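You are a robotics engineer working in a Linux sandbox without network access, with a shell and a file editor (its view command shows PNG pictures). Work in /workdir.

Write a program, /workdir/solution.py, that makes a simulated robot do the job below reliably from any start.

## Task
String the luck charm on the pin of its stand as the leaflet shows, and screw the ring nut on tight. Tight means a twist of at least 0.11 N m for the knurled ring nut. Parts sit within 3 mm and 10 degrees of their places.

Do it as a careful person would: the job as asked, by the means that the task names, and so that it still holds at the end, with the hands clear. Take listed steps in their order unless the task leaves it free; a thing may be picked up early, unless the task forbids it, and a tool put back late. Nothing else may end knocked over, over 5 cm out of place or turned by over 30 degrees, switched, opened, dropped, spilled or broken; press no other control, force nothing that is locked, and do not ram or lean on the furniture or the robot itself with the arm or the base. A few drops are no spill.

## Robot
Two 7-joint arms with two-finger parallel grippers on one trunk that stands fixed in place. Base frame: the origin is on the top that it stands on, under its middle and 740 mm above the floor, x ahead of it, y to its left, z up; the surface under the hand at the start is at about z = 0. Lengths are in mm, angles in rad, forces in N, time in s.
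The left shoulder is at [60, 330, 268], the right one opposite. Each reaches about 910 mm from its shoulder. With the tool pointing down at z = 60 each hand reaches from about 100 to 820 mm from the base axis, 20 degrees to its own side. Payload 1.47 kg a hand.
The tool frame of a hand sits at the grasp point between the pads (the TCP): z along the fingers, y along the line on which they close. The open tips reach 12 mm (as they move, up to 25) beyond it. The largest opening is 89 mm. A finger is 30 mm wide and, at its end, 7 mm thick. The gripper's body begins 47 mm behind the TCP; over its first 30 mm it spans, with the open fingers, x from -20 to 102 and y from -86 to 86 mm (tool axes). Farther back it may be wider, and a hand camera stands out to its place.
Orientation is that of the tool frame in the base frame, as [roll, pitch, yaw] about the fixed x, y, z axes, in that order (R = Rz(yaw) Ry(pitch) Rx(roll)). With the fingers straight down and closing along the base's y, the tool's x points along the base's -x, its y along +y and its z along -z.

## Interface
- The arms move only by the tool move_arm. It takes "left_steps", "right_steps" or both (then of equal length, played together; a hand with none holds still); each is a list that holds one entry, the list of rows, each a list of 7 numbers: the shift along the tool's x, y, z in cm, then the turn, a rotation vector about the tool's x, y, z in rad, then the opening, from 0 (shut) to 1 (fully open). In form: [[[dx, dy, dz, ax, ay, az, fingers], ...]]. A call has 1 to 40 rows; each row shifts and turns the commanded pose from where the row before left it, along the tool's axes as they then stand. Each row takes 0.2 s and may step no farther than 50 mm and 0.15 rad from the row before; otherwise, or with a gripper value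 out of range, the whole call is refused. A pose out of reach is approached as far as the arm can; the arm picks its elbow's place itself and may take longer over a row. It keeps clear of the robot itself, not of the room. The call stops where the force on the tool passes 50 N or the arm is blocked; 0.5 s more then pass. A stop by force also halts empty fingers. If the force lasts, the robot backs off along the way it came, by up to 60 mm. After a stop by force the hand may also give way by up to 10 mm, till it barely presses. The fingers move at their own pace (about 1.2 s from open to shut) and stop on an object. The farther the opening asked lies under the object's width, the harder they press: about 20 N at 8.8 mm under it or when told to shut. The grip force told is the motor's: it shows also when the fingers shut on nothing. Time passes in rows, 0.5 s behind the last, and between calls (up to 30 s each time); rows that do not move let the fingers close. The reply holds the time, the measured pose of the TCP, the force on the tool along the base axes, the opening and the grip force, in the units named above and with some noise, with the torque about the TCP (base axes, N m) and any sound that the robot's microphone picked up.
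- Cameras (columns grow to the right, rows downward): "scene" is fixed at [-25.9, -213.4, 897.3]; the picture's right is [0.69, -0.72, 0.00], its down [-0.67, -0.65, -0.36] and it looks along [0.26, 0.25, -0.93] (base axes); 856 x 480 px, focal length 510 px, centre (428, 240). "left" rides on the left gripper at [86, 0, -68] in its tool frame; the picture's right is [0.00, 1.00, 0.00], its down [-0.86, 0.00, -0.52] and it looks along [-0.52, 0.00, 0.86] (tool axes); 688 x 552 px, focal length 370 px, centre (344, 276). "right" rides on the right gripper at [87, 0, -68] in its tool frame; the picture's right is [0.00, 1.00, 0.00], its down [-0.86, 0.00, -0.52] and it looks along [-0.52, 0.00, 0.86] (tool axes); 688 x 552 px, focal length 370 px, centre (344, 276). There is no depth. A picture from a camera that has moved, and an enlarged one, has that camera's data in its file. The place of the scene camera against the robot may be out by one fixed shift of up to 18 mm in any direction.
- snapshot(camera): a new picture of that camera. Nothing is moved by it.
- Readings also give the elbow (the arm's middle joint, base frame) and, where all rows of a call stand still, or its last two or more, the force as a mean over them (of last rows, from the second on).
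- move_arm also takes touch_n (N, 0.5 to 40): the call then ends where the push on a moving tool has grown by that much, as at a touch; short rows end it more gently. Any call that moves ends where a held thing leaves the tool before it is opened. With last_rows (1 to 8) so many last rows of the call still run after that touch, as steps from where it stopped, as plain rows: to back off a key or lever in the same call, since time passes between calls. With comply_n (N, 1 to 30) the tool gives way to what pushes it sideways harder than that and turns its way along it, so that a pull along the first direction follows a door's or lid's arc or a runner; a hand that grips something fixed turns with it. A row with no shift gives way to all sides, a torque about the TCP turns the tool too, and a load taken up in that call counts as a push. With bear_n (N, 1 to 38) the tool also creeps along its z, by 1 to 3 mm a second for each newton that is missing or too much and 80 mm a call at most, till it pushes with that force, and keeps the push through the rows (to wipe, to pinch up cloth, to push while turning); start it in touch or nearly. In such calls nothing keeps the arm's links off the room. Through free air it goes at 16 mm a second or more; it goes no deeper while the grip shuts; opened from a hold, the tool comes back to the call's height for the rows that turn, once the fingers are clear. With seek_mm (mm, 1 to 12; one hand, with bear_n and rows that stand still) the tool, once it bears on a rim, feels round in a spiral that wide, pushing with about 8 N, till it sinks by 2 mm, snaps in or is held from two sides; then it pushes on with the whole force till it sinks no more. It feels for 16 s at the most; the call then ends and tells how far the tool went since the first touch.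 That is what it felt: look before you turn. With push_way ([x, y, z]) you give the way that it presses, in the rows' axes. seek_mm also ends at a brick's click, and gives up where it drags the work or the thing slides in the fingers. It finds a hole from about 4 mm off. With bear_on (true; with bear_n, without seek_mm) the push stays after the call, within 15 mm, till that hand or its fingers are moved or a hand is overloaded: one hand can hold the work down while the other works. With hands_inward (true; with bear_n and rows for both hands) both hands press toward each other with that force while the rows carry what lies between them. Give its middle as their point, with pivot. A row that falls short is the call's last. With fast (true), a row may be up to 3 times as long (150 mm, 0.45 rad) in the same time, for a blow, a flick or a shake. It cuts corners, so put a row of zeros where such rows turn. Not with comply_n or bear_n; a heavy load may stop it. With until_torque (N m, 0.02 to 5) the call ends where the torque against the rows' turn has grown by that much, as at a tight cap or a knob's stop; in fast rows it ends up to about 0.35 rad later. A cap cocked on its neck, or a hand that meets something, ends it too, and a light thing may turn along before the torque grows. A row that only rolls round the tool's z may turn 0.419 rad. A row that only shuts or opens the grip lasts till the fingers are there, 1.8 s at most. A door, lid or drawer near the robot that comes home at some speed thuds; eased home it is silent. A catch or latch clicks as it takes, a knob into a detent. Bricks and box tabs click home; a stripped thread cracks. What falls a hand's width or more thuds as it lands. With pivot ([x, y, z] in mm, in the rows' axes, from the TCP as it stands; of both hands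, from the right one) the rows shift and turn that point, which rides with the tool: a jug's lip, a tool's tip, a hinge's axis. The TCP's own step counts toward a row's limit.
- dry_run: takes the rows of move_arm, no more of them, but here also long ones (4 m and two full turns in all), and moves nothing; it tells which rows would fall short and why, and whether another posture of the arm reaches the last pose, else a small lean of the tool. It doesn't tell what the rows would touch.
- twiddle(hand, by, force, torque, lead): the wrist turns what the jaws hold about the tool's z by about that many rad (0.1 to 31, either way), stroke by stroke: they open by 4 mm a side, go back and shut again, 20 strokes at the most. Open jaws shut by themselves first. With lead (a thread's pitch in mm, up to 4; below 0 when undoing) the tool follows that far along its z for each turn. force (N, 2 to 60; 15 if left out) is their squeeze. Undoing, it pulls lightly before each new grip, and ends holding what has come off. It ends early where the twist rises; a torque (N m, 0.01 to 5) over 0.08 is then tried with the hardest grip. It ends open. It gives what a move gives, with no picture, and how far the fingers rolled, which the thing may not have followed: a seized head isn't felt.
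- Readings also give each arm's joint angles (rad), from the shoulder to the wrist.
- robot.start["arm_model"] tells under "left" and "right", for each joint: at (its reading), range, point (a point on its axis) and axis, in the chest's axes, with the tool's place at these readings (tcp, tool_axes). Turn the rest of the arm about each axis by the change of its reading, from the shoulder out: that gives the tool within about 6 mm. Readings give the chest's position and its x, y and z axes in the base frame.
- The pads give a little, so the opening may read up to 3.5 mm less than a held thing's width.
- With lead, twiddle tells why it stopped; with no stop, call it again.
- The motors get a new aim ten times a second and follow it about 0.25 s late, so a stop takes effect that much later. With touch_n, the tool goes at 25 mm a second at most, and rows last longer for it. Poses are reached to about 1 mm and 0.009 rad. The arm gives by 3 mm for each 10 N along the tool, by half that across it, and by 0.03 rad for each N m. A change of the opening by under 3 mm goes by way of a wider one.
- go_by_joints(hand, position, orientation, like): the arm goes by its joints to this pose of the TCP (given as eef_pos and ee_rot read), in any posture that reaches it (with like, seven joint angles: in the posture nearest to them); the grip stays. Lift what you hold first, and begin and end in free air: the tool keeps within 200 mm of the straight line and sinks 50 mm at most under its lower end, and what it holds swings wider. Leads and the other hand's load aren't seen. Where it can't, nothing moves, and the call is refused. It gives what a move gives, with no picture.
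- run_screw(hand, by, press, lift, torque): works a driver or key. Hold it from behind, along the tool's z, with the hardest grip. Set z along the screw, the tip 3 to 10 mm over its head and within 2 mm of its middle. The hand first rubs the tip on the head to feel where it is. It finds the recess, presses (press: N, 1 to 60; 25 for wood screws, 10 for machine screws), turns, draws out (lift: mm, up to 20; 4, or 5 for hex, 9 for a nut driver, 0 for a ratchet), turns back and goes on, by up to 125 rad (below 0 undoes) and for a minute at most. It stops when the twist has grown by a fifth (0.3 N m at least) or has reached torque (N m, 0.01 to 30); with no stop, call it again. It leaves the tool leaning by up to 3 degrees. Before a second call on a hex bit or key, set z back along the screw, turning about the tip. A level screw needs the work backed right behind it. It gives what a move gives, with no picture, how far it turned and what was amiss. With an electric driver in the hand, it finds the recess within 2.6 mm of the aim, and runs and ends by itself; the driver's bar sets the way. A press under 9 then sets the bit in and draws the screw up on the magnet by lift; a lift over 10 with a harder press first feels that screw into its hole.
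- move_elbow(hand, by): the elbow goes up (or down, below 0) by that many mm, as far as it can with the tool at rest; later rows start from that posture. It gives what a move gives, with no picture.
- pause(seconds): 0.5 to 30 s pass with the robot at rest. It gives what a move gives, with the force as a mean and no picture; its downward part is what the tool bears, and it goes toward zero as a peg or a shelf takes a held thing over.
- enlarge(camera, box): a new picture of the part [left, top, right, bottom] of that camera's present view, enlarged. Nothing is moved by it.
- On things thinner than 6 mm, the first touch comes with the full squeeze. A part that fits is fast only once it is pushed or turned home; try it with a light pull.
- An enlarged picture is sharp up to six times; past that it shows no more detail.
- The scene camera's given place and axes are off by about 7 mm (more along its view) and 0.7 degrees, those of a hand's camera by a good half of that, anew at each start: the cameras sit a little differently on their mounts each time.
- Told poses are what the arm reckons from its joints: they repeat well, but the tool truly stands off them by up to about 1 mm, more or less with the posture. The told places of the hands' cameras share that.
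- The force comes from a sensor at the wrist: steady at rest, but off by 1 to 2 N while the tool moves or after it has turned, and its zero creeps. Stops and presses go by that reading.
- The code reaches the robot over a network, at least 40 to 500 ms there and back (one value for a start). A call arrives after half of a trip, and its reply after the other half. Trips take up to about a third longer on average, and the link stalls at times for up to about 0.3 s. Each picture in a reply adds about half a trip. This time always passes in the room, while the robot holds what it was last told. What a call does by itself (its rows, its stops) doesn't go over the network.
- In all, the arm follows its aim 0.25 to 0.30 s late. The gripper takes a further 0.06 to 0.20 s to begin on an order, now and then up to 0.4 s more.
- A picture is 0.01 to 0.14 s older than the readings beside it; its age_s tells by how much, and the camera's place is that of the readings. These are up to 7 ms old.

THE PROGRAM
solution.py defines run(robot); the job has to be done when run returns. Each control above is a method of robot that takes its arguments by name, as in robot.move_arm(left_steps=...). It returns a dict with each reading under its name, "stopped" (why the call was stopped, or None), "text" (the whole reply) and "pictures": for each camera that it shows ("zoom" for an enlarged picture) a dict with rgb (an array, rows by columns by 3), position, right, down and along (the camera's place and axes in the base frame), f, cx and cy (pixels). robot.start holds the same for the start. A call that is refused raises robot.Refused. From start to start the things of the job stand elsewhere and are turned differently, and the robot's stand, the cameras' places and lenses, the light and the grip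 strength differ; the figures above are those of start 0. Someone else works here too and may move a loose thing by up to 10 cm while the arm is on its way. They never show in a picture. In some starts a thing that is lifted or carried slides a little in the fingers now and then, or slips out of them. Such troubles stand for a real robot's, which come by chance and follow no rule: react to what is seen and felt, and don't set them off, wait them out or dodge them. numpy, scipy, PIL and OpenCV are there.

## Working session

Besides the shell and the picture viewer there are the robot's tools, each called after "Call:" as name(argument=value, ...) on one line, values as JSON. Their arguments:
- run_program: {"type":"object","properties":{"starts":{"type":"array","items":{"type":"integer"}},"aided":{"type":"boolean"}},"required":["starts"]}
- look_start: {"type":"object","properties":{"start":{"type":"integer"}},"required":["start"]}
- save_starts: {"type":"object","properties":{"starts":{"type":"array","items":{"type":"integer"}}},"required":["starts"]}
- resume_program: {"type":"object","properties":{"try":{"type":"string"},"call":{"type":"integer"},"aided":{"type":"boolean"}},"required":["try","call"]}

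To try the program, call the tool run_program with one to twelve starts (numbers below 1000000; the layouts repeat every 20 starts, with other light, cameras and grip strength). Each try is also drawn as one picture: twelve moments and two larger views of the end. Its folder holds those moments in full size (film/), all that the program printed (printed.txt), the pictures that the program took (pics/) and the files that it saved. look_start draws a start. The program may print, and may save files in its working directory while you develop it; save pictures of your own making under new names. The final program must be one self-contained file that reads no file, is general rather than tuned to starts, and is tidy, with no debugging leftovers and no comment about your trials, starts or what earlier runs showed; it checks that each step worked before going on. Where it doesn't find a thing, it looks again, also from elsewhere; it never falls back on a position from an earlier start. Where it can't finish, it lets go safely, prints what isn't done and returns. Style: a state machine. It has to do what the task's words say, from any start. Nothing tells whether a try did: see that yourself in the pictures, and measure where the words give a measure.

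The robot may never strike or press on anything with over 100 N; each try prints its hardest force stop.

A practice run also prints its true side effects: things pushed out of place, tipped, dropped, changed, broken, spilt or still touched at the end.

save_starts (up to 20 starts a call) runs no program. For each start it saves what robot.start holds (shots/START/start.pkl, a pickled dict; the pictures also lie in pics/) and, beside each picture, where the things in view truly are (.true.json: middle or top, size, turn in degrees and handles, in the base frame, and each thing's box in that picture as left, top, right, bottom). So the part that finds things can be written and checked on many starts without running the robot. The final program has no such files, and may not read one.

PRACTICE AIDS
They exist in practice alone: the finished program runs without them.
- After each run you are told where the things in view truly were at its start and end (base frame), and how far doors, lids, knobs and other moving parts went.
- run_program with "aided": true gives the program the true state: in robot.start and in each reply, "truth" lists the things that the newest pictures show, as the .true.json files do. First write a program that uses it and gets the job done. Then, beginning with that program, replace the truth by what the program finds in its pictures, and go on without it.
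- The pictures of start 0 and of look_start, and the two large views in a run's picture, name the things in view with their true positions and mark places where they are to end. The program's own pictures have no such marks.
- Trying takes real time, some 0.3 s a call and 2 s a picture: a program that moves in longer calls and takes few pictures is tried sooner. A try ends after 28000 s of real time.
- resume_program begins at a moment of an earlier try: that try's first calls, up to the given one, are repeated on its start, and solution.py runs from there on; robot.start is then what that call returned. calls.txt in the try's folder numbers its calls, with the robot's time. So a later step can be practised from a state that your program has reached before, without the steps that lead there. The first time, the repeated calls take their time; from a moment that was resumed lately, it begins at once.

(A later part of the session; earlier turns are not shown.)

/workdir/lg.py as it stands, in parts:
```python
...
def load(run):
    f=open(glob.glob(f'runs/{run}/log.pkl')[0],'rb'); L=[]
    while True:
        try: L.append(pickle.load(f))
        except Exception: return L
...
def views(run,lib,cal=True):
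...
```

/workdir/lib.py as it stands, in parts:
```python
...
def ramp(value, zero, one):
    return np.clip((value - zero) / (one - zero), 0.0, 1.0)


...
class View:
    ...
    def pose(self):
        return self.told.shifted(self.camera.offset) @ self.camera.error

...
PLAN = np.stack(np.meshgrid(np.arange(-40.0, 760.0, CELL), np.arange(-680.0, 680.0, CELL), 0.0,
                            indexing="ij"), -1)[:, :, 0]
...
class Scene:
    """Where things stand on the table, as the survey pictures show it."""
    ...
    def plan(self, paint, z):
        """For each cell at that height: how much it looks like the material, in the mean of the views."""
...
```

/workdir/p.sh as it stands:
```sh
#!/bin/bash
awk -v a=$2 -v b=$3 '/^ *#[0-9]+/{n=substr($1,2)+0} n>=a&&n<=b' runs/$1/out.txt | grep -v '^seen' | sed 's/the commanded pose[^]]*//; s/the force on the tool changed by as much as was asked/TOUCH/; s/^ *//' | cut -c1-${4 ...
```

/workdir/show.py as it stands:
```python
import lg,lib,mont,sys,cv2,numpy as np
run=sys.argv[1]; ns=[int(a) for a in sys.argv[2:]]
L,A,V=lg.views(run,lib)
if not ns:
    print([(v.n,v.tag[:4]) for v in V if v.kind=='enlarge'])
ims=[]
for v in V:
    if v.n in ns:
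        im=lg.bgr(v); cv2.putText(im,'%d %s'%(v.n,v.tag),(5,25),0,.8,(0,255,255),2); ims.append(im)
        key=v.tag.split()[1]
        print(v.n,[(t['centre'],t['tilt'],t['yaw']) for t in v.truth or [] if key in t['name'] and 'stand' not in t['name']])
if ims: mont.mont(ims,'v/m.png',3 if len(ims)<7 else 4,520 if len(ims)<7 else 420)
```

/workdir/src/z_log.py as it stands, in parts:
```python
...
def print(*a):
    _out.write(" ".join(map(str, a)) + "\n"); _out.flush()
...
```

```bash
cd /workdir && python3 sd.py 020 | cut -c1-700
```

```text
== runs/020_start1
 rose:
 bras: g
    #45 drop [ 234 -200  202]: g t24 t24 g(Gr p-0.1 c1.1) t24 t24 OK1
    #101 drop [ 228 -218  234]: g t17 t17 g(Gr p-0.1 c1.34) t17 t17 OK1
 ring: g(Gr p-0.3 c1.3)
    #181 drop [ 162 -214  105]: g(Gr p-0.2 c0.89) t103 t103 g(Gr p-0.5 c7.51) t103 t103 !!#233 PICK: the fingers have shut to 24 mm!! g(Gr p-0.2 c0.89) t103 t103 g(Gr p-0.5 c7.49) t103 t103 !!#285 PICK: the fingers have shut to 24 mm!! g(Gr p-0.2 c0.89) t103 t103 g(Gl p0.8 c8.46) t103 t103 !!#366 PICK: the fingers have shut to 24 mm!! g(Gr p-0.2 c0.89) t103 t103 g(Tr p0.2 c8.77) t103 t103 DRAW_OUT !!#441 DRAW_OUT: there is no way to draw it out!! g(Gr p-0.2 c0.89) t103 t103 g(Tr p-0.3 c8.8) t103 t103 DRAW_OUT !!#516 DRAW_OUT: there is no way to draw it out!!
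 bras: g
    #591 drop [ 237 -272  191]: g t24 t24 g(Gr p0.4 c1.29) t24 t24 OK1
    #647 drop [ 240 -293  106]: g [#682 e4 t30/17] [#684 e50 t30/0] !!#684 APPROACH: it is not where it was!! g g(Tr p-0.2 c4.21) DRAW_OUT !!#738 DRAW_OUT: it had to be drawn into the open first!! g g(Gr p0.0 c1.34) !!#821 PICK: the right arm was stopped in row 5 (right hand): the held thing !! | Not done: brass coin, rosewood
== runs/020_start10
 rose:
 bras: g
    #46 drop [ 183 -150  191]: g(Gr p0.2 c2.17) [#81 e2 t0/22] t22 g(Gr p-0.3 c2.37) t22 t22 g(Gr p0.2 c3.13) t22 t22 OK1
    #111 drop [ 140 -136  239]: g g(Gl p0.0 c4.85) !!#185 PICK: it has slipped out of the fingers!! g g(Gl p0.0 c4.91) !!#265 PICK: the left arm was stopped in row 5 (left hand): the held thing le!! g g(Tr p-0.2 c5.14) DRAW_OUT !!#347 DRAW_OUT: there is no way to draw it out!! g g(Tr p0.2 c4.84) DRAW_OUT !!#422 DRAW_OUT: there is no way to draw it out!! g g(Tr p-0.2 c5.16) DRAW_OUT !!#502 DRAW_OUT: there is no way to draw it out!! g g(Gl p0.0 c4.99) PUT_DOWN g(Gr p0.0 c1.03) t18 t18 g(Gr p0.0 c1.61) t18 t18
    #633 drop [ 228 -101  276]: g(Gr p0.0 c1.36) PUT_DOWN g(Gr p0.0 c1.13) t20 t20 g(Gr p0.0 c2.02) t20 t20 OK2 | Not done: brass coin, rosewood
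== runs/020_start13
 rose:
 ring: g
    #47 drop [ 296 -129  149]: g(Gr p-0.1 c1.05) t90 t90 g(Gr p-0.6 c7.25) t90 t90 g(Gr p-0.6 c8.11) t90 t90 h0.49 PUT_DOWN g OK2
    #138 drop [ 351 -330  185]: g(Gr p-0.3 c1.78) OK1
 rose: g(Gl p-0.2 c0.91)
    #212 drop [110  64 220]: g(Gl p-0.2 c0.67) h0.41 OK1
    #260 drop [ 95 146 163]: g(Gl p0.3 c1.21) t81 t81 g(Gl p0.6 c2.56) t81 t81 PUT_DOWN g OK2
 ring: g [#353 e17 t119/0]
    #365 drop [ 471 -502  282]: g(Gr p-0.2 c1.28) t90 t90 g(Gr p-0.2 c7.52) t90 t90 PUT_DOWN g(Gr p-0.6 c2.76) t111 t111 g(Gr p-0.6 c4.22) t111 t111 !!#452 PICK: the right arm was stopped in row 8 (right hand): the held thing !! g t90 t90 g(Gr p0.7 c2.68) t90 t90 PUT_DOWN g OK4
    #560 drop [ 441 -416  160]: g t90 t90 g(Gr p0.0 c5.2) t90 t90 PUT_DOWN !!#617 PUT_DOWN: the right arm was stopped in row 12 (right hand): the held t!! g t90 t90 g(Gr p-0.2 c3.76) t90 t90 PUT_DOWN g OK4 | Not done: ring nut, rosewood b
== runs/020_start4
 rose: g(Gl p-0.2 c0.66)
    #46 drop [204 209 173]: g(Gl p-0.2 c0.65) OK1
    #93 drop [208 210 216]: g(Gl p-0.5 c2.96) t81 t81 g(Gl p-0.5 c8.0) t81 t81 PUT_DOWN g(Gl p0.9 c2.2) t81 t81 g(Gl p1.0 c1.84) t81 t81 OK2
 jade: g
    #235 drop [ 304 -149  138]: g OK1
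    #282 drop [ 305 -151  131]: g t30 t30 g(Gr p0.3 c0.67) t30 t30 OK1
 bras: g
    #362 drop [ 235 -150  269]: g g(Gr p0.0 c3.36) !!#417 PICK: the right arm was stopped in row 4 (right hand): the held thing !! g g(Gr p0.0 c3.36) PUT_DOWN g(Gr p0.0 c1.06) [#487 e4 t30/17] t17 g(Gr p0.0 c1.69) t17 [#498 e100 t45/0] g(Gr p0.0 c1.95) [#505 e100 t45/0] !!#505 APPROACH: it is not where it was!! g(Tr p-0.3 c4.31) DRAW_OUT !!#618 DRAW_OUT: it had to be drawn into the open first!! g(Gl p0.0 c2.64) PUT_DOWN g(Gr p0.0 c1.0) t15 t15 g(Gr p0.0 c1.05) t15 t15 OK6
    #729 drop [ 184 -135  180]: g(Gl p0.0 c2.73) PUT_DOWN g(Gr p0.0 c0.99) [#793 e4 t30/17] t17 g(Gr p0.1 c2.01) t17 t17 OK2 | Not done: brass coin, rosewood
== runs/020_start6
 rose:
 ring: g(Gr p0.0 c0.51) t25 t25 g(Gr p0.0 c1.16) t25 t25
    #54 drop [ 461 -210  246]: g OK1
    #102 drop [ 579 -310  137]: !!#130 APPROACH: no hand can get at it!! !!#158 APPROACH: no hand can get at it!! !!#214 APPROACH: no hand can get at it!! !!#270 APPROACH: no hand can get at it!! !!#325 APPROACH: no hand can get at it!!
 rose: g [#390 e76 t0/0] !!#390 APPROACH: it is not where it was!! g
    #437 drop [192 -83 121]: g t81 t81 g(Gr p0.8 c2.73) t81 t81 PUT_DOWN g OK2
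    #518 drop [229 -76 216]: g(Gr p0.7 c2.58) PUT_DOWN g(Gr p-0.1 c0.74) h0.45 OK2
 bras: g
    #797 drop [ 334 -101  104]: g OK1
    #844 drop [ 336 -101  293]: g t23 t23 g(Gr p0.0 c0.6) t23 t23 OK1 | Not done: brass coin, rosewood
== runs/020_start7
 rose:
 lacq: g
    #45 drop [338 164 216]: g(Gl p-0.4 c1.03) t83 t83 !!#86 APPROACH: the right arm was stopped (right hand): the force on the too!! g(Gl p-0.5 c1.58) t83 t83 !!#125 APPROACH: the right arm was stopped (right hand): the force on the too!! g(Gl p-0.4 c1.03) t83 t83 !!#192 APPROACH: the right arm was stopped (right hand): the force on the too!! g(Gl p-0.4 c2.04) t83 t83 !!#259 APPROACH: the right arm was stopped (right hand): the force on the too!! !!#317 APPROACH: the right arm was stopped (right hand): the force on the too!!
 bras: g(Gr p-0.3 c0.74)
    #392 drop [ 186 -249  157]: g(Gr p0.6 c1.99) [#427 e2 t0/24] t24 !!#434 APPROACH: the left arm was stopped (left hand): the force on the tool !! g(Gr p-0.3 c2.31) [#469 e4 t40/24] t24 g(Gr p-0.3 c3.76) t24 t24 !!#488 PICK: the fingers have shut to 26 mm!! g(Gr p-0.4 c1.58) t27 t27 !!#558 APPROACH: the left arm was stopped (left hand): the force on the tool !! g(Gr p0.4 c2.0) t27 t27 !!#628 APPROACH: the left arm was stopped (left hand): the force on the tool !! g(Gr p-0.3 c2.41) [#691 e5 t47/27] t27 !!#698 APPROACH: the left arm was stopped (left hand): the force on the tool !! | Not done: brass coin, rosewood
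```

```bash
cd /workdir && ./p.sh 020_start7 72 90 260; ./p.sh 020_start7 418 436 260; python3 - <<'E'
import lg
L=lg.load('020_start7')
for n in (84,85,86,433,434): print(n,L[n][0],{k:v for k,v in L[n][1].items() if 'steps' not in k},L[n][2]['text'][:900].replace('\n','; '))
E
```

```text
#72 snapshot {'camera': 'left'} 
#73 152s go_by_joints l 0  [299.7, 330.0, 305.4] F [0.1, 0.2, 0.2] T -0.01 w 36.9 0.0 [ 0.2 -0.7  0.2  2.4 -0.3  1.6  2.1] 
#74 snapshot {'camera': 'left'} 
stand 0.81 [ 187.21 -125.13    0.  ] -3.0
board 0.86 [202. 100.   0.] 0.0
board 0.77 [ 218. -316.    0.] 0.0
leaflet 0.58 [ 420.14 -107.07    0.  ] -1.0
jade disc 0.91 [ 254. -326.    0.]
jade disc 0.89 [ 256. -250.    0.]
brass coin 0.99 [ 186. -326.    0.]
brass coin 0.99 [ 186. -250.    0.]
lacquer bead 0.65 [406. 136.   0.]
rosewood bead 0.99 [ 76. -16.   0.]
amber bead 0.98 [238.  34.   0.]
porcelain bead 0.99 [318. 250.   0.]
ring nut 0.83 [ 272. -408.    0.]
onyx bead 0.86 [170. 164.   0.]
brightness [238.  34.   0.] [1.66 1.92 2.11 2.31]
brightness [ 272. -408.    0.] [0.87 0.98 1.13 1.94]
SURVEYED [array([406. , 136. ,  13.1])] truth [([403.0, 134.0, 13.0], 83, 73.0)]
STATE APPROACH lacquer bead
#75 dry_run  every row is in reach
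#76 164s go_by_joints l 0  [406.4, 144.0, 304.9] F [0.5, -0.4, 0.3] T -0.04 w 36.4 0.1 [ 0.3 -0.4  0.   2.3  0.4  1.2  1.7] 
#77 dry_run  every row is in reach
grasp Gleft [406.  136.   13.1] -1.57 -0.4 0 0.0 5.93 1.03
#78 166s move_arm l 4  [405.9, 142.8, 247.3] F [0.1, -0.5, 0.3] T -0.01 w 36.4 0.0 [ 0.3 -0.4  0.   2.4  0.5  1.   1.6] 
#79 169s move_arm l 4 {'touch_n': 7.0} [406.1, 143.1, 190.7] F [0.0, -0.1, -0.1] T 0.0 w 36.9 0.1 [ 0.3 -0.3  0.   2.5  0.5  0.9  1.6] 
#80 enlarge {'camera': 'left'} 
LOOSE [403.79 135.27  12.93] [ 0.93 -0.37 -0.07] truth [([403.0, 134.0, 13.0], 83, 73.0)]
#81 176s move_arm l 6 {'touch_n': 7.0} [403.7, 142.2, 80.6] F [-0.2, 0.0, 0.0] T 0.02 w 36.9 0.1 [ 0.3 -0.   0.   2.6  0.8  0.5  1.3] 
#82 enlarge {'camera': 'left'} 
LOOSE [403.73 134.73  12.95] [ 0.93 -0.35 -0.08] truth [([403.0, 134.0, 13.0], 83, 73.0)]
#83 182s move_arm l 10  [403.8, 143.2, 305.7] F [-0.3, -0.1, -0.1] T 0.03 w 36.9 0.0 [ 0.2 -0.4  0.   2.3  0.4  1.2  1.7] 
#84 188s go_by_joints l 0  [300.3, 540.0, 305.1] F [-0.3, 0.0, 0.1] T 0.0 w 36.9 0.1 [-0.7 -0.6 -0.   2.3 -0.   1.4 -2.4] 
#85 dry_run  every row is in reach
#86 191s go_by_joints r 0  [460.1, -347.6, 306.5] F [0.3, 0.2, -0.2] T -0.05 w 88.8 0.1 [ 0.2 -0.2 -0.   2.  -0.4  1.5 -0.5] ['stopped (right hand): the force on the tool passed its limit at 61 N (the readings are from after the stop); ]
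Setback with the lacquer bead in APPROACH: the right arm was stopped (right hand): the force on the tool passed its limit at 61 N (the readings are from after the stop); 
STATE RECOVER lacquer bead
#87 194s pause r 0 {'seconds': 2.0} [459.8, -348.4, 307.3] F [-0.7, 0.2, 0.1] T 0.02 w 88.8 0.0 [ 0.2 -0.2 -0.   2.  -0.4  1.5 -0.5] 
#88 196s move_arm r 1  [459.6, -348.2, 307.0] F [0.0, 0.4, -0.3] T -0.03 w 36.9 0.0 [ 0.2 -0.2 -0.   2.  -0.4  1.5 -0.5] 
STATE SURVEY lacquer bead
#89 200s go_by_joints r 0  [299.9, -329.4, 304.5] F [0.0, 0.2, -0.3] T 0.0 w 36.9 0.0 [-0.1 -0.6 -0.   2.3  0.1  1.7 -2.6] 
#90 snapshot {'camera': 'right'} 

#418 snapshot {'camera': 'left'} 
#419 975s go_by_joints l 0  [300.1, 329.7, 305.4] F [-0.9, 0.5, -0.1] T -0.09 w 36.9 0.1 [ 0.2 -0.7  0.2  2.4 -0.3  1.6  2.1] 
#420 snapshot {'camera': 'left'} 
stand 0.81 [ 187.21 -125.13    0.  ] -3.0
board 0.86 [202. 100.   0.] 0.0
board 0.77 [ 218. -316.    0.] 0.0
leaflet 0.62 [ 420.14 -107.07    0.  ] -1.0
jade disc 0.9 [ 254. -326.    0.]
jade disc 0.88 [ 254. -252.    0.]
brass coin 1.0 [ 186. -326.    0.]
brass coin 0.93 [ 186. -232.    0.]
lacquer bead 0.64 [406. 136.   0.]
rosewood bead 0.99 [ 76. -16.   0.]
amber bead 0.98 [238.  34.   0.]
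porcelain bead 0.99 [318. 250.   0.]
ring nut 0.8 [ 272. -406.    0.]
onyx bead 0.86 [168. 164.   0.]
brightness [238.  34.   0.] [1.73 1.96 2.1  2.4 ]
brightness [ 272. -406.    0.] [0.87 1.02 1.21 1.88]
SURVEYED [array([ 186. , -326. ,   19.1]), array([ 186. , -232. ,   19.1])] truth [([185.0, -233.0, 17.0], 24, -91.0), ([185.0, -325.0, 19.0], 0, -90.0)]
STATE APPROACH brass coin
#421 993s go_by_joints l 0  [299.5, 539.9, 305.4] F [-0.9, 0.9, -0.1] T -0.01 w 36.9 0.1 [-0.7 -0.6 -0.   2.3 -0.   1.4 -2.4] 
#422 dry_run  every row is in reach
#423 996s go_by_joints r 0  [188.7, -236.3, 304.8] F [-0.4, -0.1, -0.1] T -0.01 w 46.8 0.0 [-0.2 -0.9  0.   2.6  0.4  1.9 -2.3] 
#424 dry_run  every row is in reach
grasp Gright [ 186.  -232.    19.1] -0.92 0.6 -7 8.0 5.8 1.99
#425 998s move_arm r 4  [189.3, -235.3, 247.0] F [-0.4, -0.1, 0.0] T 0.01 w 46.8 0.1 [-0.1 -0.9  0.   2.7  0.4  1.8 -2.4] 
#426 1001s move_arm r 3 {'touch_n': 7.0} [189.1, -236.2, 198.9] F [0.0, -0.2, -0.2] T -0.01 w 46.4 0.1 [-0.1 -0.9  0.   2.9  0.5  1.6 -2.4] 
#427 enlarge {'camera': 'right'} 
LOOSE [ 185.03 -233.37   19.1 ] [-0. -0.  1.] truth [([185.0, -233.0, 17.0], 24, -91.0), ([185.0, -325.0, 19.0], 0, -90.0)]
#428 1008s move_arm r 6 {'touch_n': 7.0} [188.2, -236.3, 89.4] F [-0.2, 0.2, 0.1] T -0.01 w 46.8 0.0 [-0.1 -0.7  0.1  3.1  0.6  1.2 -2.6] 
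#429 enlarge {'camera': 'right'} 
LOOSE [ 185.41 -233.15   16.67] [-0.01  0.43  0.9 ] truth [([185.0, -233.0, 17.0], 24, -91.0), ([185.0, -325.0, 19.0], 0, -90.0)]
#430 1017s move_arm r 10  [187.5, -236.9, 305.2] F [0.0, 0.1, -0.4] T 0.0 w 46.8 0.0 [-0.2 -0.9  0.   2.6  0.4  1.9 -2.3] 
#431 1019s go_by_joints r 0  [300.4, -504.6, 305.0] F [0.2, 0.0, 0.2] T -0.02 w 46.8 0.1 [-0.6 -0.6 -0.   2.4 -0.   1.4 -2.4] 
#432 dry_run  left hand would fall short: row 21 (row 21: the arm would meet the other arm; short by 15.0 mm and 0.0 rad; no clear posture reaches the last pose from here; it does with the tool turned by [-0.262, 0.0, 0.0] rad about the base axes)
#433 dry_run  every row is in reach
#434 1022s go_by_joints l 0  [481.5, 256.6, 307.0] F [-5.5, -0.7, -0.1] T -0.14 w 39.6 0.1 [ 0.2 -0.2 -0.   2.  -0.   1.3 -1.5] ['stopped (left hand): the force on the tool passed its limit at 50 N (the readings are from after the stop); ]
Setback with the brass coin in APPROACH: the left arm was stopped (left hand): the force on the tool passed its limit at 50 N (the readings are from after the stop); 
STATE RECOVER brass coin
#435 1025s pause r 0 {'seconds': 2.0} [300.0, -504.0, 304.8] F [0.0, 0.1, -0.1] T -0.02 w 46.8 0.1 [-0.6 -0.6 -0.   2.4 -0.   1.4 -2.4] 
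#436 1027s move_arm l 1  [479.5, 259.7, 304.5] F [-11.3, 1.4, -2.8] T 0.05 w 45.2 0.1 [ 0.2 -0.2 -0.   2.1 -0.   1.3 -1.5] 
STATE SURVEY brass coin

84 go_by_joints {'hand': 'left', 'position': [300.0, 540.0, 305.0], 'like': [-0.7178489415728927, -0.5485928690430522, 1.921112654937792e-27, 2.3236833330897295, -2.6884114132377508e-05, 1.3664954903345643, -2.4415908927980934], 'orientation': [-3.141592653589793, 0.0, -1.7232980805246392]} clock: 187.5; left_eef_pos: [300.3, 540.0, 305.1]; left_ee_rot: [-3.138, 0.0, -1.724]; left_ft_force: [-0.3, 0.0, 0.1]; left_wrist_torque: [0.0, -0.05, 0.0]; left_width: 36.9; left_grip_force: 0.1; left_joint angles: [-0.66, -0.55, -0.047, 2.325, -0.023, 1.365, -2.419]; left_elbow: [-27.1, 265.1, 544.9]; right_eef_pos: [300.2, -499.9, 304.8]; right_ee_rot: [3.142, 0.0, 1.824]; right_ft_force: [0.3, 0.1, 0.1]; right_wrist_torque: [0.01, 0.04, -0.01]; right_width: 88.8; right_grip_force: 0.0; right_joint angles: [-0.557, -0.641, -0.044, 2.384, -0.026, 1.398, -2.412]; right_elbow: [-54.0, -262.0, 534.1]; chest position: [-0.1, -0.0, 268.0]; chest axes: [[1.0, 0.0, 0.0], [0.0, 1.0, 0.0], [0.0, 0.0, 1.0]]; head pan, tilt: [-0.14, 1.175]
85 dry_run {} every row is in reach
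86 go_by_joints {'hand': 'right', 'position': [491.3623296813579, -287.2018309019428, 305.0], 'like': [0.3786664801569472, -0.033465586996612395, -0.022, 1.8302974533742415, -0.4650902663201702, 1.5684457470022646, -0.19399684029337516], 'orientation': [2.7253268244257205, 0.3068556559060154, 0.5402883717705302]} clock: 191.4; left_eef_pos: [300.2, 540.2, 305.1]; left_ee_rot: [-3.138, 0.0, -1.723]; left_ft_force: [-0.2, 0.2, -0.1]; left_wrist_torque: [-0.03, -0.03, 0.0]; left_width: 36.9; left_grip_force: 0.0; left_joint angles: [-0.66, -0.55, -0.047, 2.325, -0.023, 1.367, -2.419]; left_elbow: [-27.0, 266.1, 545.0]; right_eef_pos: [460.1, -347.6, 306.5]; right_ee_rot: [2.892, 0.349, 0.747]; right_ft_force: [0.3, 0.2, -0.2]; right_wrist_torque: [-0.02, 0.03, -0.05]; right_width: 88.8; right_grip_force: 0.1; right_joint angles: [0.218, -0.173, -0.028, 2.025, -0.401, 1.463, -0.522]; right_elbow: [61.8, -331.0, 566.0]; chest position: [0.0, 0.1, 268.0]; chest axes: [[1.0, 0.0002, 0.0], [-0.0002, 1.0, 0.0], [0.0, 0.0, 1.0]]; head pan, tilt: [-0.14, 1.175]; stops so far: 1, the hardest at 61 N; stopped (right hand): the force on the tool passed its limit at 61 N (the readings are from after the stop); the commanded pose is
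433 dry_run {} every row is in reach
434 go_by_joints {'hand': 'left', 'position': [487.1660225610858, 189.5129516342456, 305.0], 'like': [0.3404249525105908, -0.1407613444166918, -0.022, 1.9145428343495066, -0.00022300523731682773, 1.3188287408571653, -1.3251391707444642], 'orientation': [-3.0948200795283443, -0.014698629640356398, -1.6436524469438485]} clock: 1022.1; left_eef_pos: [481.5, 256.6, 307.0]; left_ee_rot: [-3.109, 0.004, -1.665]; left_ft_force: [-5.5, -0.7, -0.1]; left_wrist_torque: [-0.02, -0.3, -0.14]; left_width: 39.6; left_grip_force: 0.1; left_joint angles: [0.204, -0.201, -0.026, 2.035, -0.012, 1.274, -1.482]; left_elbow: [53.0, 333.1, 566.1]; right_eef_pos: [300.1, -503.8, 304.8]; right_ee_rot: [-3.141, 0.002, 1.813]; right_ft_force: [-0.1, 0.3, -0.2]; right_wrist_torque: [-0.03, -0.03, -0.02]; right_width: 46.8; right_grip_force: 0.2; right_joint angles: [-0.569, -0.632, -0.042, 2.379, -0.026, 1.393, -2.412]; right_elbow: [-51.0, -261.1, 535.0]; chest position: [-0.1, -0.0, 268.0]; chest axes: [[1.0, -0.0001, 0.0], [0.0001, 1.0, 0.0], [0.0, 0.0, 1.0]]; head pan, tilt: [-0.14, 1.175]; stops so far: 6, the hardest at 78 N; stopped (left hand): the force on the tool passed its limit at 50 N (the readings are from after the stop); the comman
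```

```bash
cd /workdir && grep -h "passed its limit" runs/020_start7/out.txt | grep "#" | cut -c1-70; python3 show.py 020_start1 227 232 365 && cp v/m.png v/m1.png && python3 show.py 020_start10 344 346 262 && python3 -c "
import cv2,numpy as np
cv2.imwrite('v/m.png',np.vstack([cv2.imread('v/m1.png'),cv2.imread('v/m.png')]))"; ./p.sh 020_start1 226 234 170; ./p.sh 020_start10 255 266 170; ./p.sh 020_start10 340 348 170
```

```text
   #86 191s go_by_joints r 0  [460.1, -347.6, 306.5] F [0.3, 0.2, -0.2
   #125 281s go_by_joints r 0  [460.1, -343.2, 304.6] F [0.0, 0.5, -0.
   #192 446s go_by_joints r 0  [460.0, -352.4, 306.7] F [0.1, -0.1, -0
   #259 615s go_by_joints r 0  [460.0, -353.2, 305.0] F [0.3, 0.8, 0.0
   #317 752s go_by_joints r 0  [479.7, -353.3, 319.8] F [-6.9, -1.0, 4
   #434 1022s go_by_joints l 0  [481.5, 256.6, 307.0] F [-5.5, -0.7, -
   #558 1322s go_by_joints l 0  [478.5, 288.1, 309.4] F [-5.8, 1.1, 1.
   #628 1484s go_by_joints l 0  [481.6, 260.8, 309.1] F [-0.2, 0.0, 0.
   #698 1648s go_by_joints l 0  [479.5, 274.4, 309.0] F [-8.0, 1.1, 3.
227 [([185.0, -182.0, 9.0], 103, -21.0)]
232 [([185.0, -182.0, 9.0], 103, -21.0)]
365 [([185.0, -181.0, 9.0], 103, -22.0)]
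344 [([157.0, -157.0, 9.0], 180, -75.0), ([186.0, -229.0, 19.0], 0, -89.0)]
346 [([157.0, -157.0, 9.0], 180, -75.0), ([186.0, -229.0, 19.0], 0, -89.0)]
#226 485s move_arm r 6 {'touch_n': 7.0} [179.9, -190.9, 81.3] F [-0.1, -0.1, -0.1] T -0.01 w 32.5 0.1 [ 0.2 -0.3  0.5  2.8  0.3  1.2 -0. ] 
#227 enlarge {'camera': 'right'} 
LOOSE [ 181.16 -190.6    11.32] [ 0.5   0.84 -0.22] truth [([185.0, -182.0, 9.0], 103, -21.0)]
#228 dry_run  every row is in reach
STATE PICK ring nut
#229 492s move_arm r 2  [180.2, -190.9, 75.1] F [-0.1, -0.1, 0.4] T 0.0 w 32.5 0.1 [ 0.2 -0.3  0.5  2.8  0.3  1.1 -0. ] 
#230 495s move_arm r 3 {'touch_n': 7.0} [180.2, -191.4, 38.2] F [0.1, 0.3, 0.0] T 0.02 w 32.5 0.1 [ 0.2 -0.2  0.6  2.8  0.2  1.   0. ] 
#231 498s move_arm r 8 {'touch_n': 4.0} [180.9, -190.2, 30.4] F [0.2, -0.2, 0.1] T -0.02 w 32.5 0.1 [ 0.2 -0.1  0.6  2.8  0.2  0.9  0.1] 
#232 enlarge {'camera': 'right'} 
#233 500s move_arm r 1  [181.3, -190.4, 30.5] F [0.4, 0.4, 0.3] T 0.01 w 24.5 27.8 [ 0.2 -0.1  0.6  2.8  0.2  0.9  0.1] 
Setback with the ring nut in PICK: the fingers have shut to 24 mm
STATE RECOVER ring nut
#234 502s pause r 0 {'seconds': 2.0} [181.3, -190.4, 30.5] F [0.4, 0.2, 0.3] T 0.0 w 24.5 28.4 [ 0.2 -0.1  0.6  2.8  0.2  0.9  0.1] 

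#255 492s move_arm l 6 {'touch_n': 7.0} [161.4, -151.0, 84.6] F [0.0, 0.3, -0.1] T 0.01 w 41.2 0.1 [ 1.3  0.3  0.1  2.1 -0.   0.7 -1.6] 
#256 enlarge {'camera': 'left'} 
LOOSE [ 156.35 -152.1     9.27] [-0.01 -0.    1.  ] truth [([156.0, -151.0, 9.0], 180, -75.0), ([186.0, -229.0, 19.0], 0, -89.0)]
#257 dry_run  every row is in reach
STATE PICK brass coin
#258 495s move_arm l 2  [160.5, -151.9, 79.1] F [0.0, 0.2, 0.0] T 0.0 w 41.2 0.1 [ 1.3  0.3  0.1  2.1 -0.   0.7 -1.6] 
#259 497s move_arm l 3 {'touch_n': 7.0} [160.3, -151.6, 41.5] F [-0.1, 0.0, -0.1] T 0.0 w 41.2 0.1 [ 1.3  0.4  0.1  2.2 -0.   0.6 -1.6] 
#260 500s move_arm l 11 {'touch_n': 4.0} [160.3, -152.1, 32.2] F [0.3, 0.0, 0.0] T 0.0 w 41.2 0.1 [ 1.3  0.4  0.1  2.2 -0.   0.6 -1.6] ["stopped in row 11 (left hand): TO
#261 501s move_arm l 4 {'touch_n': 4.0} [160.4, -152.5, 32.1] F [0.2, 0.1, 3.6] T -0.02 w 40.9 0.1 [ 1.3  0.4  0.1  2.2 -0.   0.6 -1.6] 
#262 504s move_arm l 8 {'bear_n': 12.0} [160.3, -153.2, 32.1] F [-0.2, 3.2, 11.7] T -0.02 w 41.9 2.6 [ 1.3  0.4  0.1  2.2 -0.   0.6 -1.6] 
#263 enlarge {'camera': 'left'} 
#264 505s move_arm l 1  [160.3, -153.6, 33.0] F [-0.2, 3.4, 13.6] T 0.02 w 35.6 22.5 [ 1.3  0.4  0.1  2.2 -0.   0.6 -1.6] 
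expected [ 3.77  2.02 23.72] [ 0.01 -0.   -1.  ]
#265 507s move_arm l 8  [159.9, -151.9, 36.5] F [0.1, -0.2, 0.1] T 0.0 w 26.1 0.1 [ 1.3  0.4  0.1  2.2 -0.   0.6 -1.6] ['stopped in row 5 (left hand): the held thing left
Setback with the brass coin in PICK: the left arm was stopped in row 5 (left hand): the held thing left the tool; 
STATE RECOVER brass coin
#266 510s pause r 0 {'seconds': 2.0} [299.7, -519.8, 305.4] F [-0.9, 1.7, -0.7] T 0.01 w 46.9 0.1 [-0.6 -0.6 -0.   2.4 -0.   1.4 -2.4] 

#340 670s go_by_joints r 0  [162.2, -165.2, 305.4] F [-0.3, 2.4, -0.3] T -0.03 w 46.9 0.1 [ 0.1 -1.2  0.6  2.5  0.4  1.8 -1.7] 
#341 dry_run  every row is in reach
grasp Tright [ 157.37 -157.1     9.1 ] -1.05 -0.2 0 0.0 4.41 5.14
#342 672s move_arm r 4  [162.1, -165.9, 246.7] F [-0.3, 2.6, -0.4] T -0.02 w 5.9 0.1 [ 0.1 -1.3  0.7  2.7  0.4  1.7 -1.7] 
#343 675s move_arm r 3 {'touch_n': 7.0} [162.1, -165.8, 197.1] F [-0.1, 0.0, -0.2] T -0.01 w 5.9 0.1 [ 0.2 -1.3  0.8  2.8  0.5  1.6 -1.7] 
#344 enlarge {'camera': 'right'} 
LOOSE [ 156.94 -157.91    9.1 ] [ 0. -0.  1.] truth [([157.0, -157.0, 9.0], 180, -75.0), ([186.0, -229.0, 19.0], 0, -89.0)]
#345 682s move_arm r 6 {'touch_n': 7.0} [161.8, -165.7, 88.3] F [0.1, 0.1, 0.1] T 0.0 w 5.9 0.1 [ 0.6 -0.9  0.7  3.   0.4  1.  -1.3] 
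#346 enlarge {'camera': 'right'} 
LOOSE [ 156.82 -157.94    9.1 ] [-0. -0.  1.] truth [([157.0, -157.0, 9.0], 180, -75.0), ([186.0, -229.0, 19.0], 0, -89.0)]
#347 dry_run  every row is in reach
STATE DRAW_OUT brass coin
Setback with the brass coin in DRAW_OUT: there is no way to draw it out
STATE RECOVER brass coin
#348 688s pause r 0 {'seconds': 2.0} [161.8, -165.6, 88.3] F [0.0, 0.2, 0.1] T 0.0 w 5.9 0.1 [ 0.6 -0.9  0.7  3.   0.4  1.  -1.3] 
```

View /workdir/v/m.png

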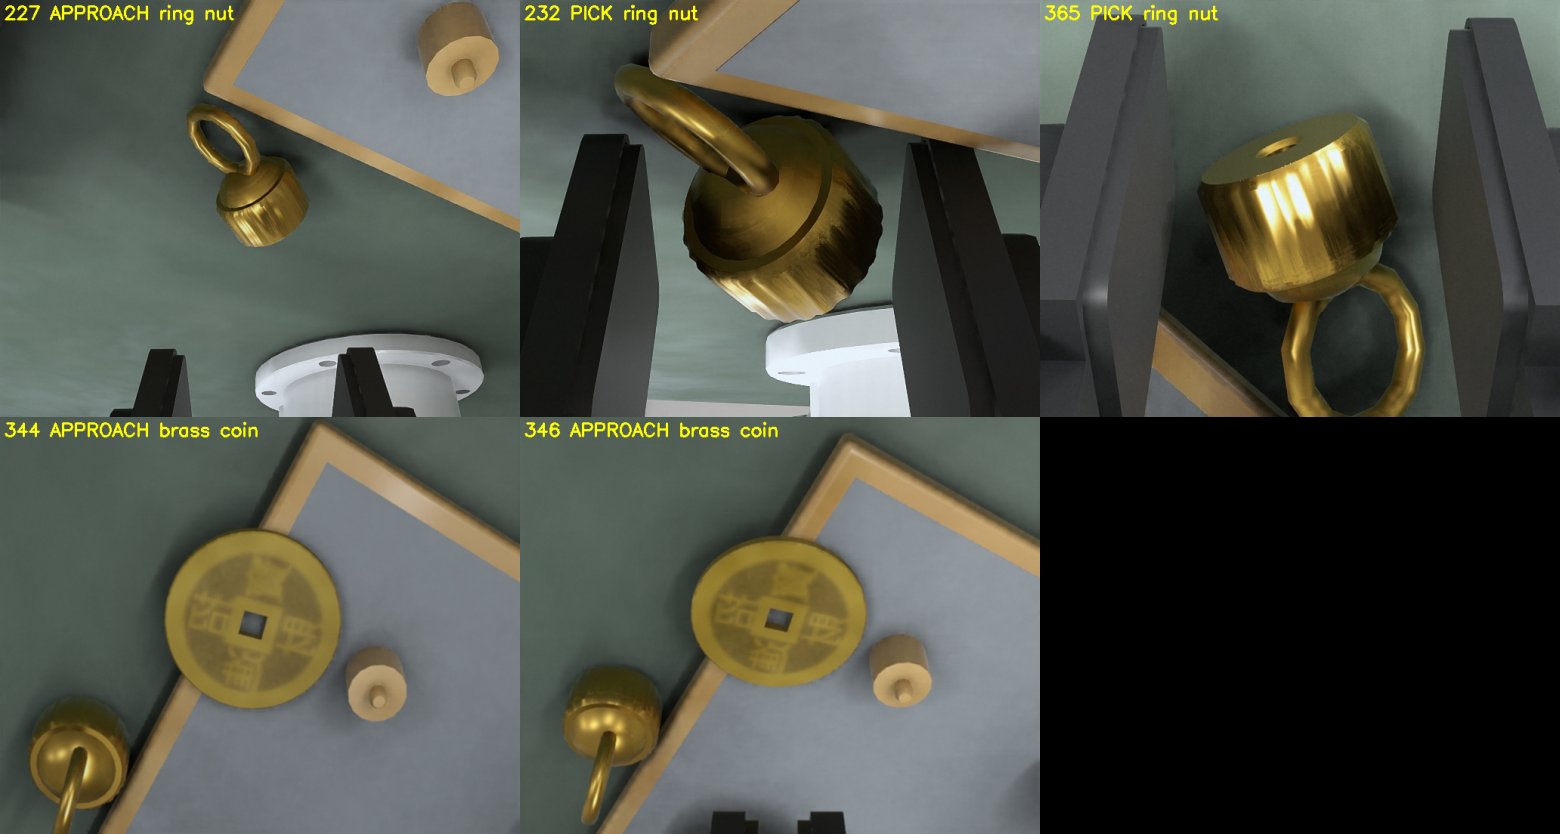

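```bash
cd /workdir && cat > t_wall2.py <<'E'
import lg,lib,sys,numpy as np,pickle,glob,mont,cv2
from lib import *
lib.DEBUG=lambda *a:None
def load(run):
    f=open(f'runs/{run}/log.pkl','rb'); L=[]
    while len(L)<45:
        try: L.append(pickle.load(f))
        except Exception: break
    return L
lg.load=load
seen=set(); ims=[]
for run in sorted(glob.glob('runs/0[12][0-9]*'),reverse=True):
    i=int(run.split('start')[1])%20
    if i in seen: continue
    try: L,A,V=lg.views(run[5:],lib)
    except Exception as e: continue
    seen.add(i)
    g=[v for v in V if v.kind=='snapshot'][:12]
    S=Scene(g,(),[]); ground = ramp(S.plan("mat", 0.0), 0.08, 0.2)
    o=[]
    for y0 in (-500,-400,300,400):
        j=int((y0+680)/2); pr=ground[:,j:j+50].mean(1)>.5
        o.append(PLAN[len(pr)-1-np.argmax(pr[::-1]),0,0])
    print(i,S.leaflet.pose.place.round(),o,flush=True)
    if i in(7,6,10,8): ims.append(cv2.cvtColor((ground[::-1,::-1]*255).astype(np.uint8),cv2.COLOR_GRAY2BGR))
cv2.imwrite('v/m.png',np.vstack([np.hstack(ims[:2]),np.hstack(ims[2:])]))
E
timeout 550 python3 t_wall2.py | sort -n
```

```text
0 [480. -54.   0.] [np.float64(598.0), np.float64(596.0), np.float64(594.0), np.float64(594.0)]
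1 [475. -68.   0.] [np.float64(594.0), np.float64(594.0), np.float64(594.0), np.float64(594.0)]
2 [565. 109.   0.] [np.float64(688.0), np.float64(684.0), np.float64(676.0), np.float64(690.0)]
3 [480.  34.   0.] [np.float64(596.0), np.float64(596.0), np.float64(592.0), np.float64(592.0)]
4 [482. -14.   0.] [np.float64(594.0), np.float64(594.0), np.float64(594.0), np.float64(594.0)]
5 [ 532. -114.    0.] [np.float64(644.0), np.float64(644.0), np.float64(642.0), np.float64(642.0)]
6 [571.  39.   0.] [np.float64(692.0), np.float64(682.0), np.float64(690.0), np.float64(694.0)]
7 [ 420. -107.    0.] [np.float64(544.0), np.float64(544.0), np.float64(544.0), np.float64(544.0)]
8 [521. -55.   0.] [np.float64(644.0), np.float64(644.0), np.float64(642.0), np.float64(642.0)]
9 [479. 192.   0.] [np.float64(594.0), np.float64(594.0), np.float64(380.0), np.float64(594.0)]
10 [416. -11.   0.] [np.float64(544.0), np.float64(544.0), np.float64(546.0), np.float64(546.0)]
11 [565. -78.   0.] [np.float64(692.0), np.float64(678.0), np.float64(678.0), np.float64(694.0)]
12 [568. -49.   0.] [np.float64(694.0), np.float64(694.0), np.float64(690.0), np.float64(694.0)]
13 [426. -52.   0.] [np.float64(544.0), np.float64(544.0), np.float64(544.0), np.float64(544.0)]
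14 [418.  -3.   0.] [np.float64(544.0), np.float64(546.0), np.float64(544.0), np.float64(544.0)]
15 [ 520. -116.    0.] [np.float64(646.0), np.float64(644.0), np.float64(644.0), np.float64(644.0)]
16 [430.  86.   0.] [np.float64(544.0), np.float64(544.0), np.float64(544.0), np.float64(546.0)]
17 [576.   6.   0.] [np.float64(692.0), np.float64(680.0), np.float64(682.0), np.float64(694.0)]
18 [480.  84.   0.] [np.float64(594.0), np.float64(592.0), np.float64(592.0), np.float64(592.0)]
19 [584. -14.   0.] [np.float64(692.0), np.float64(682.0), np.float64(692.0), np.float64(694.0)]
```

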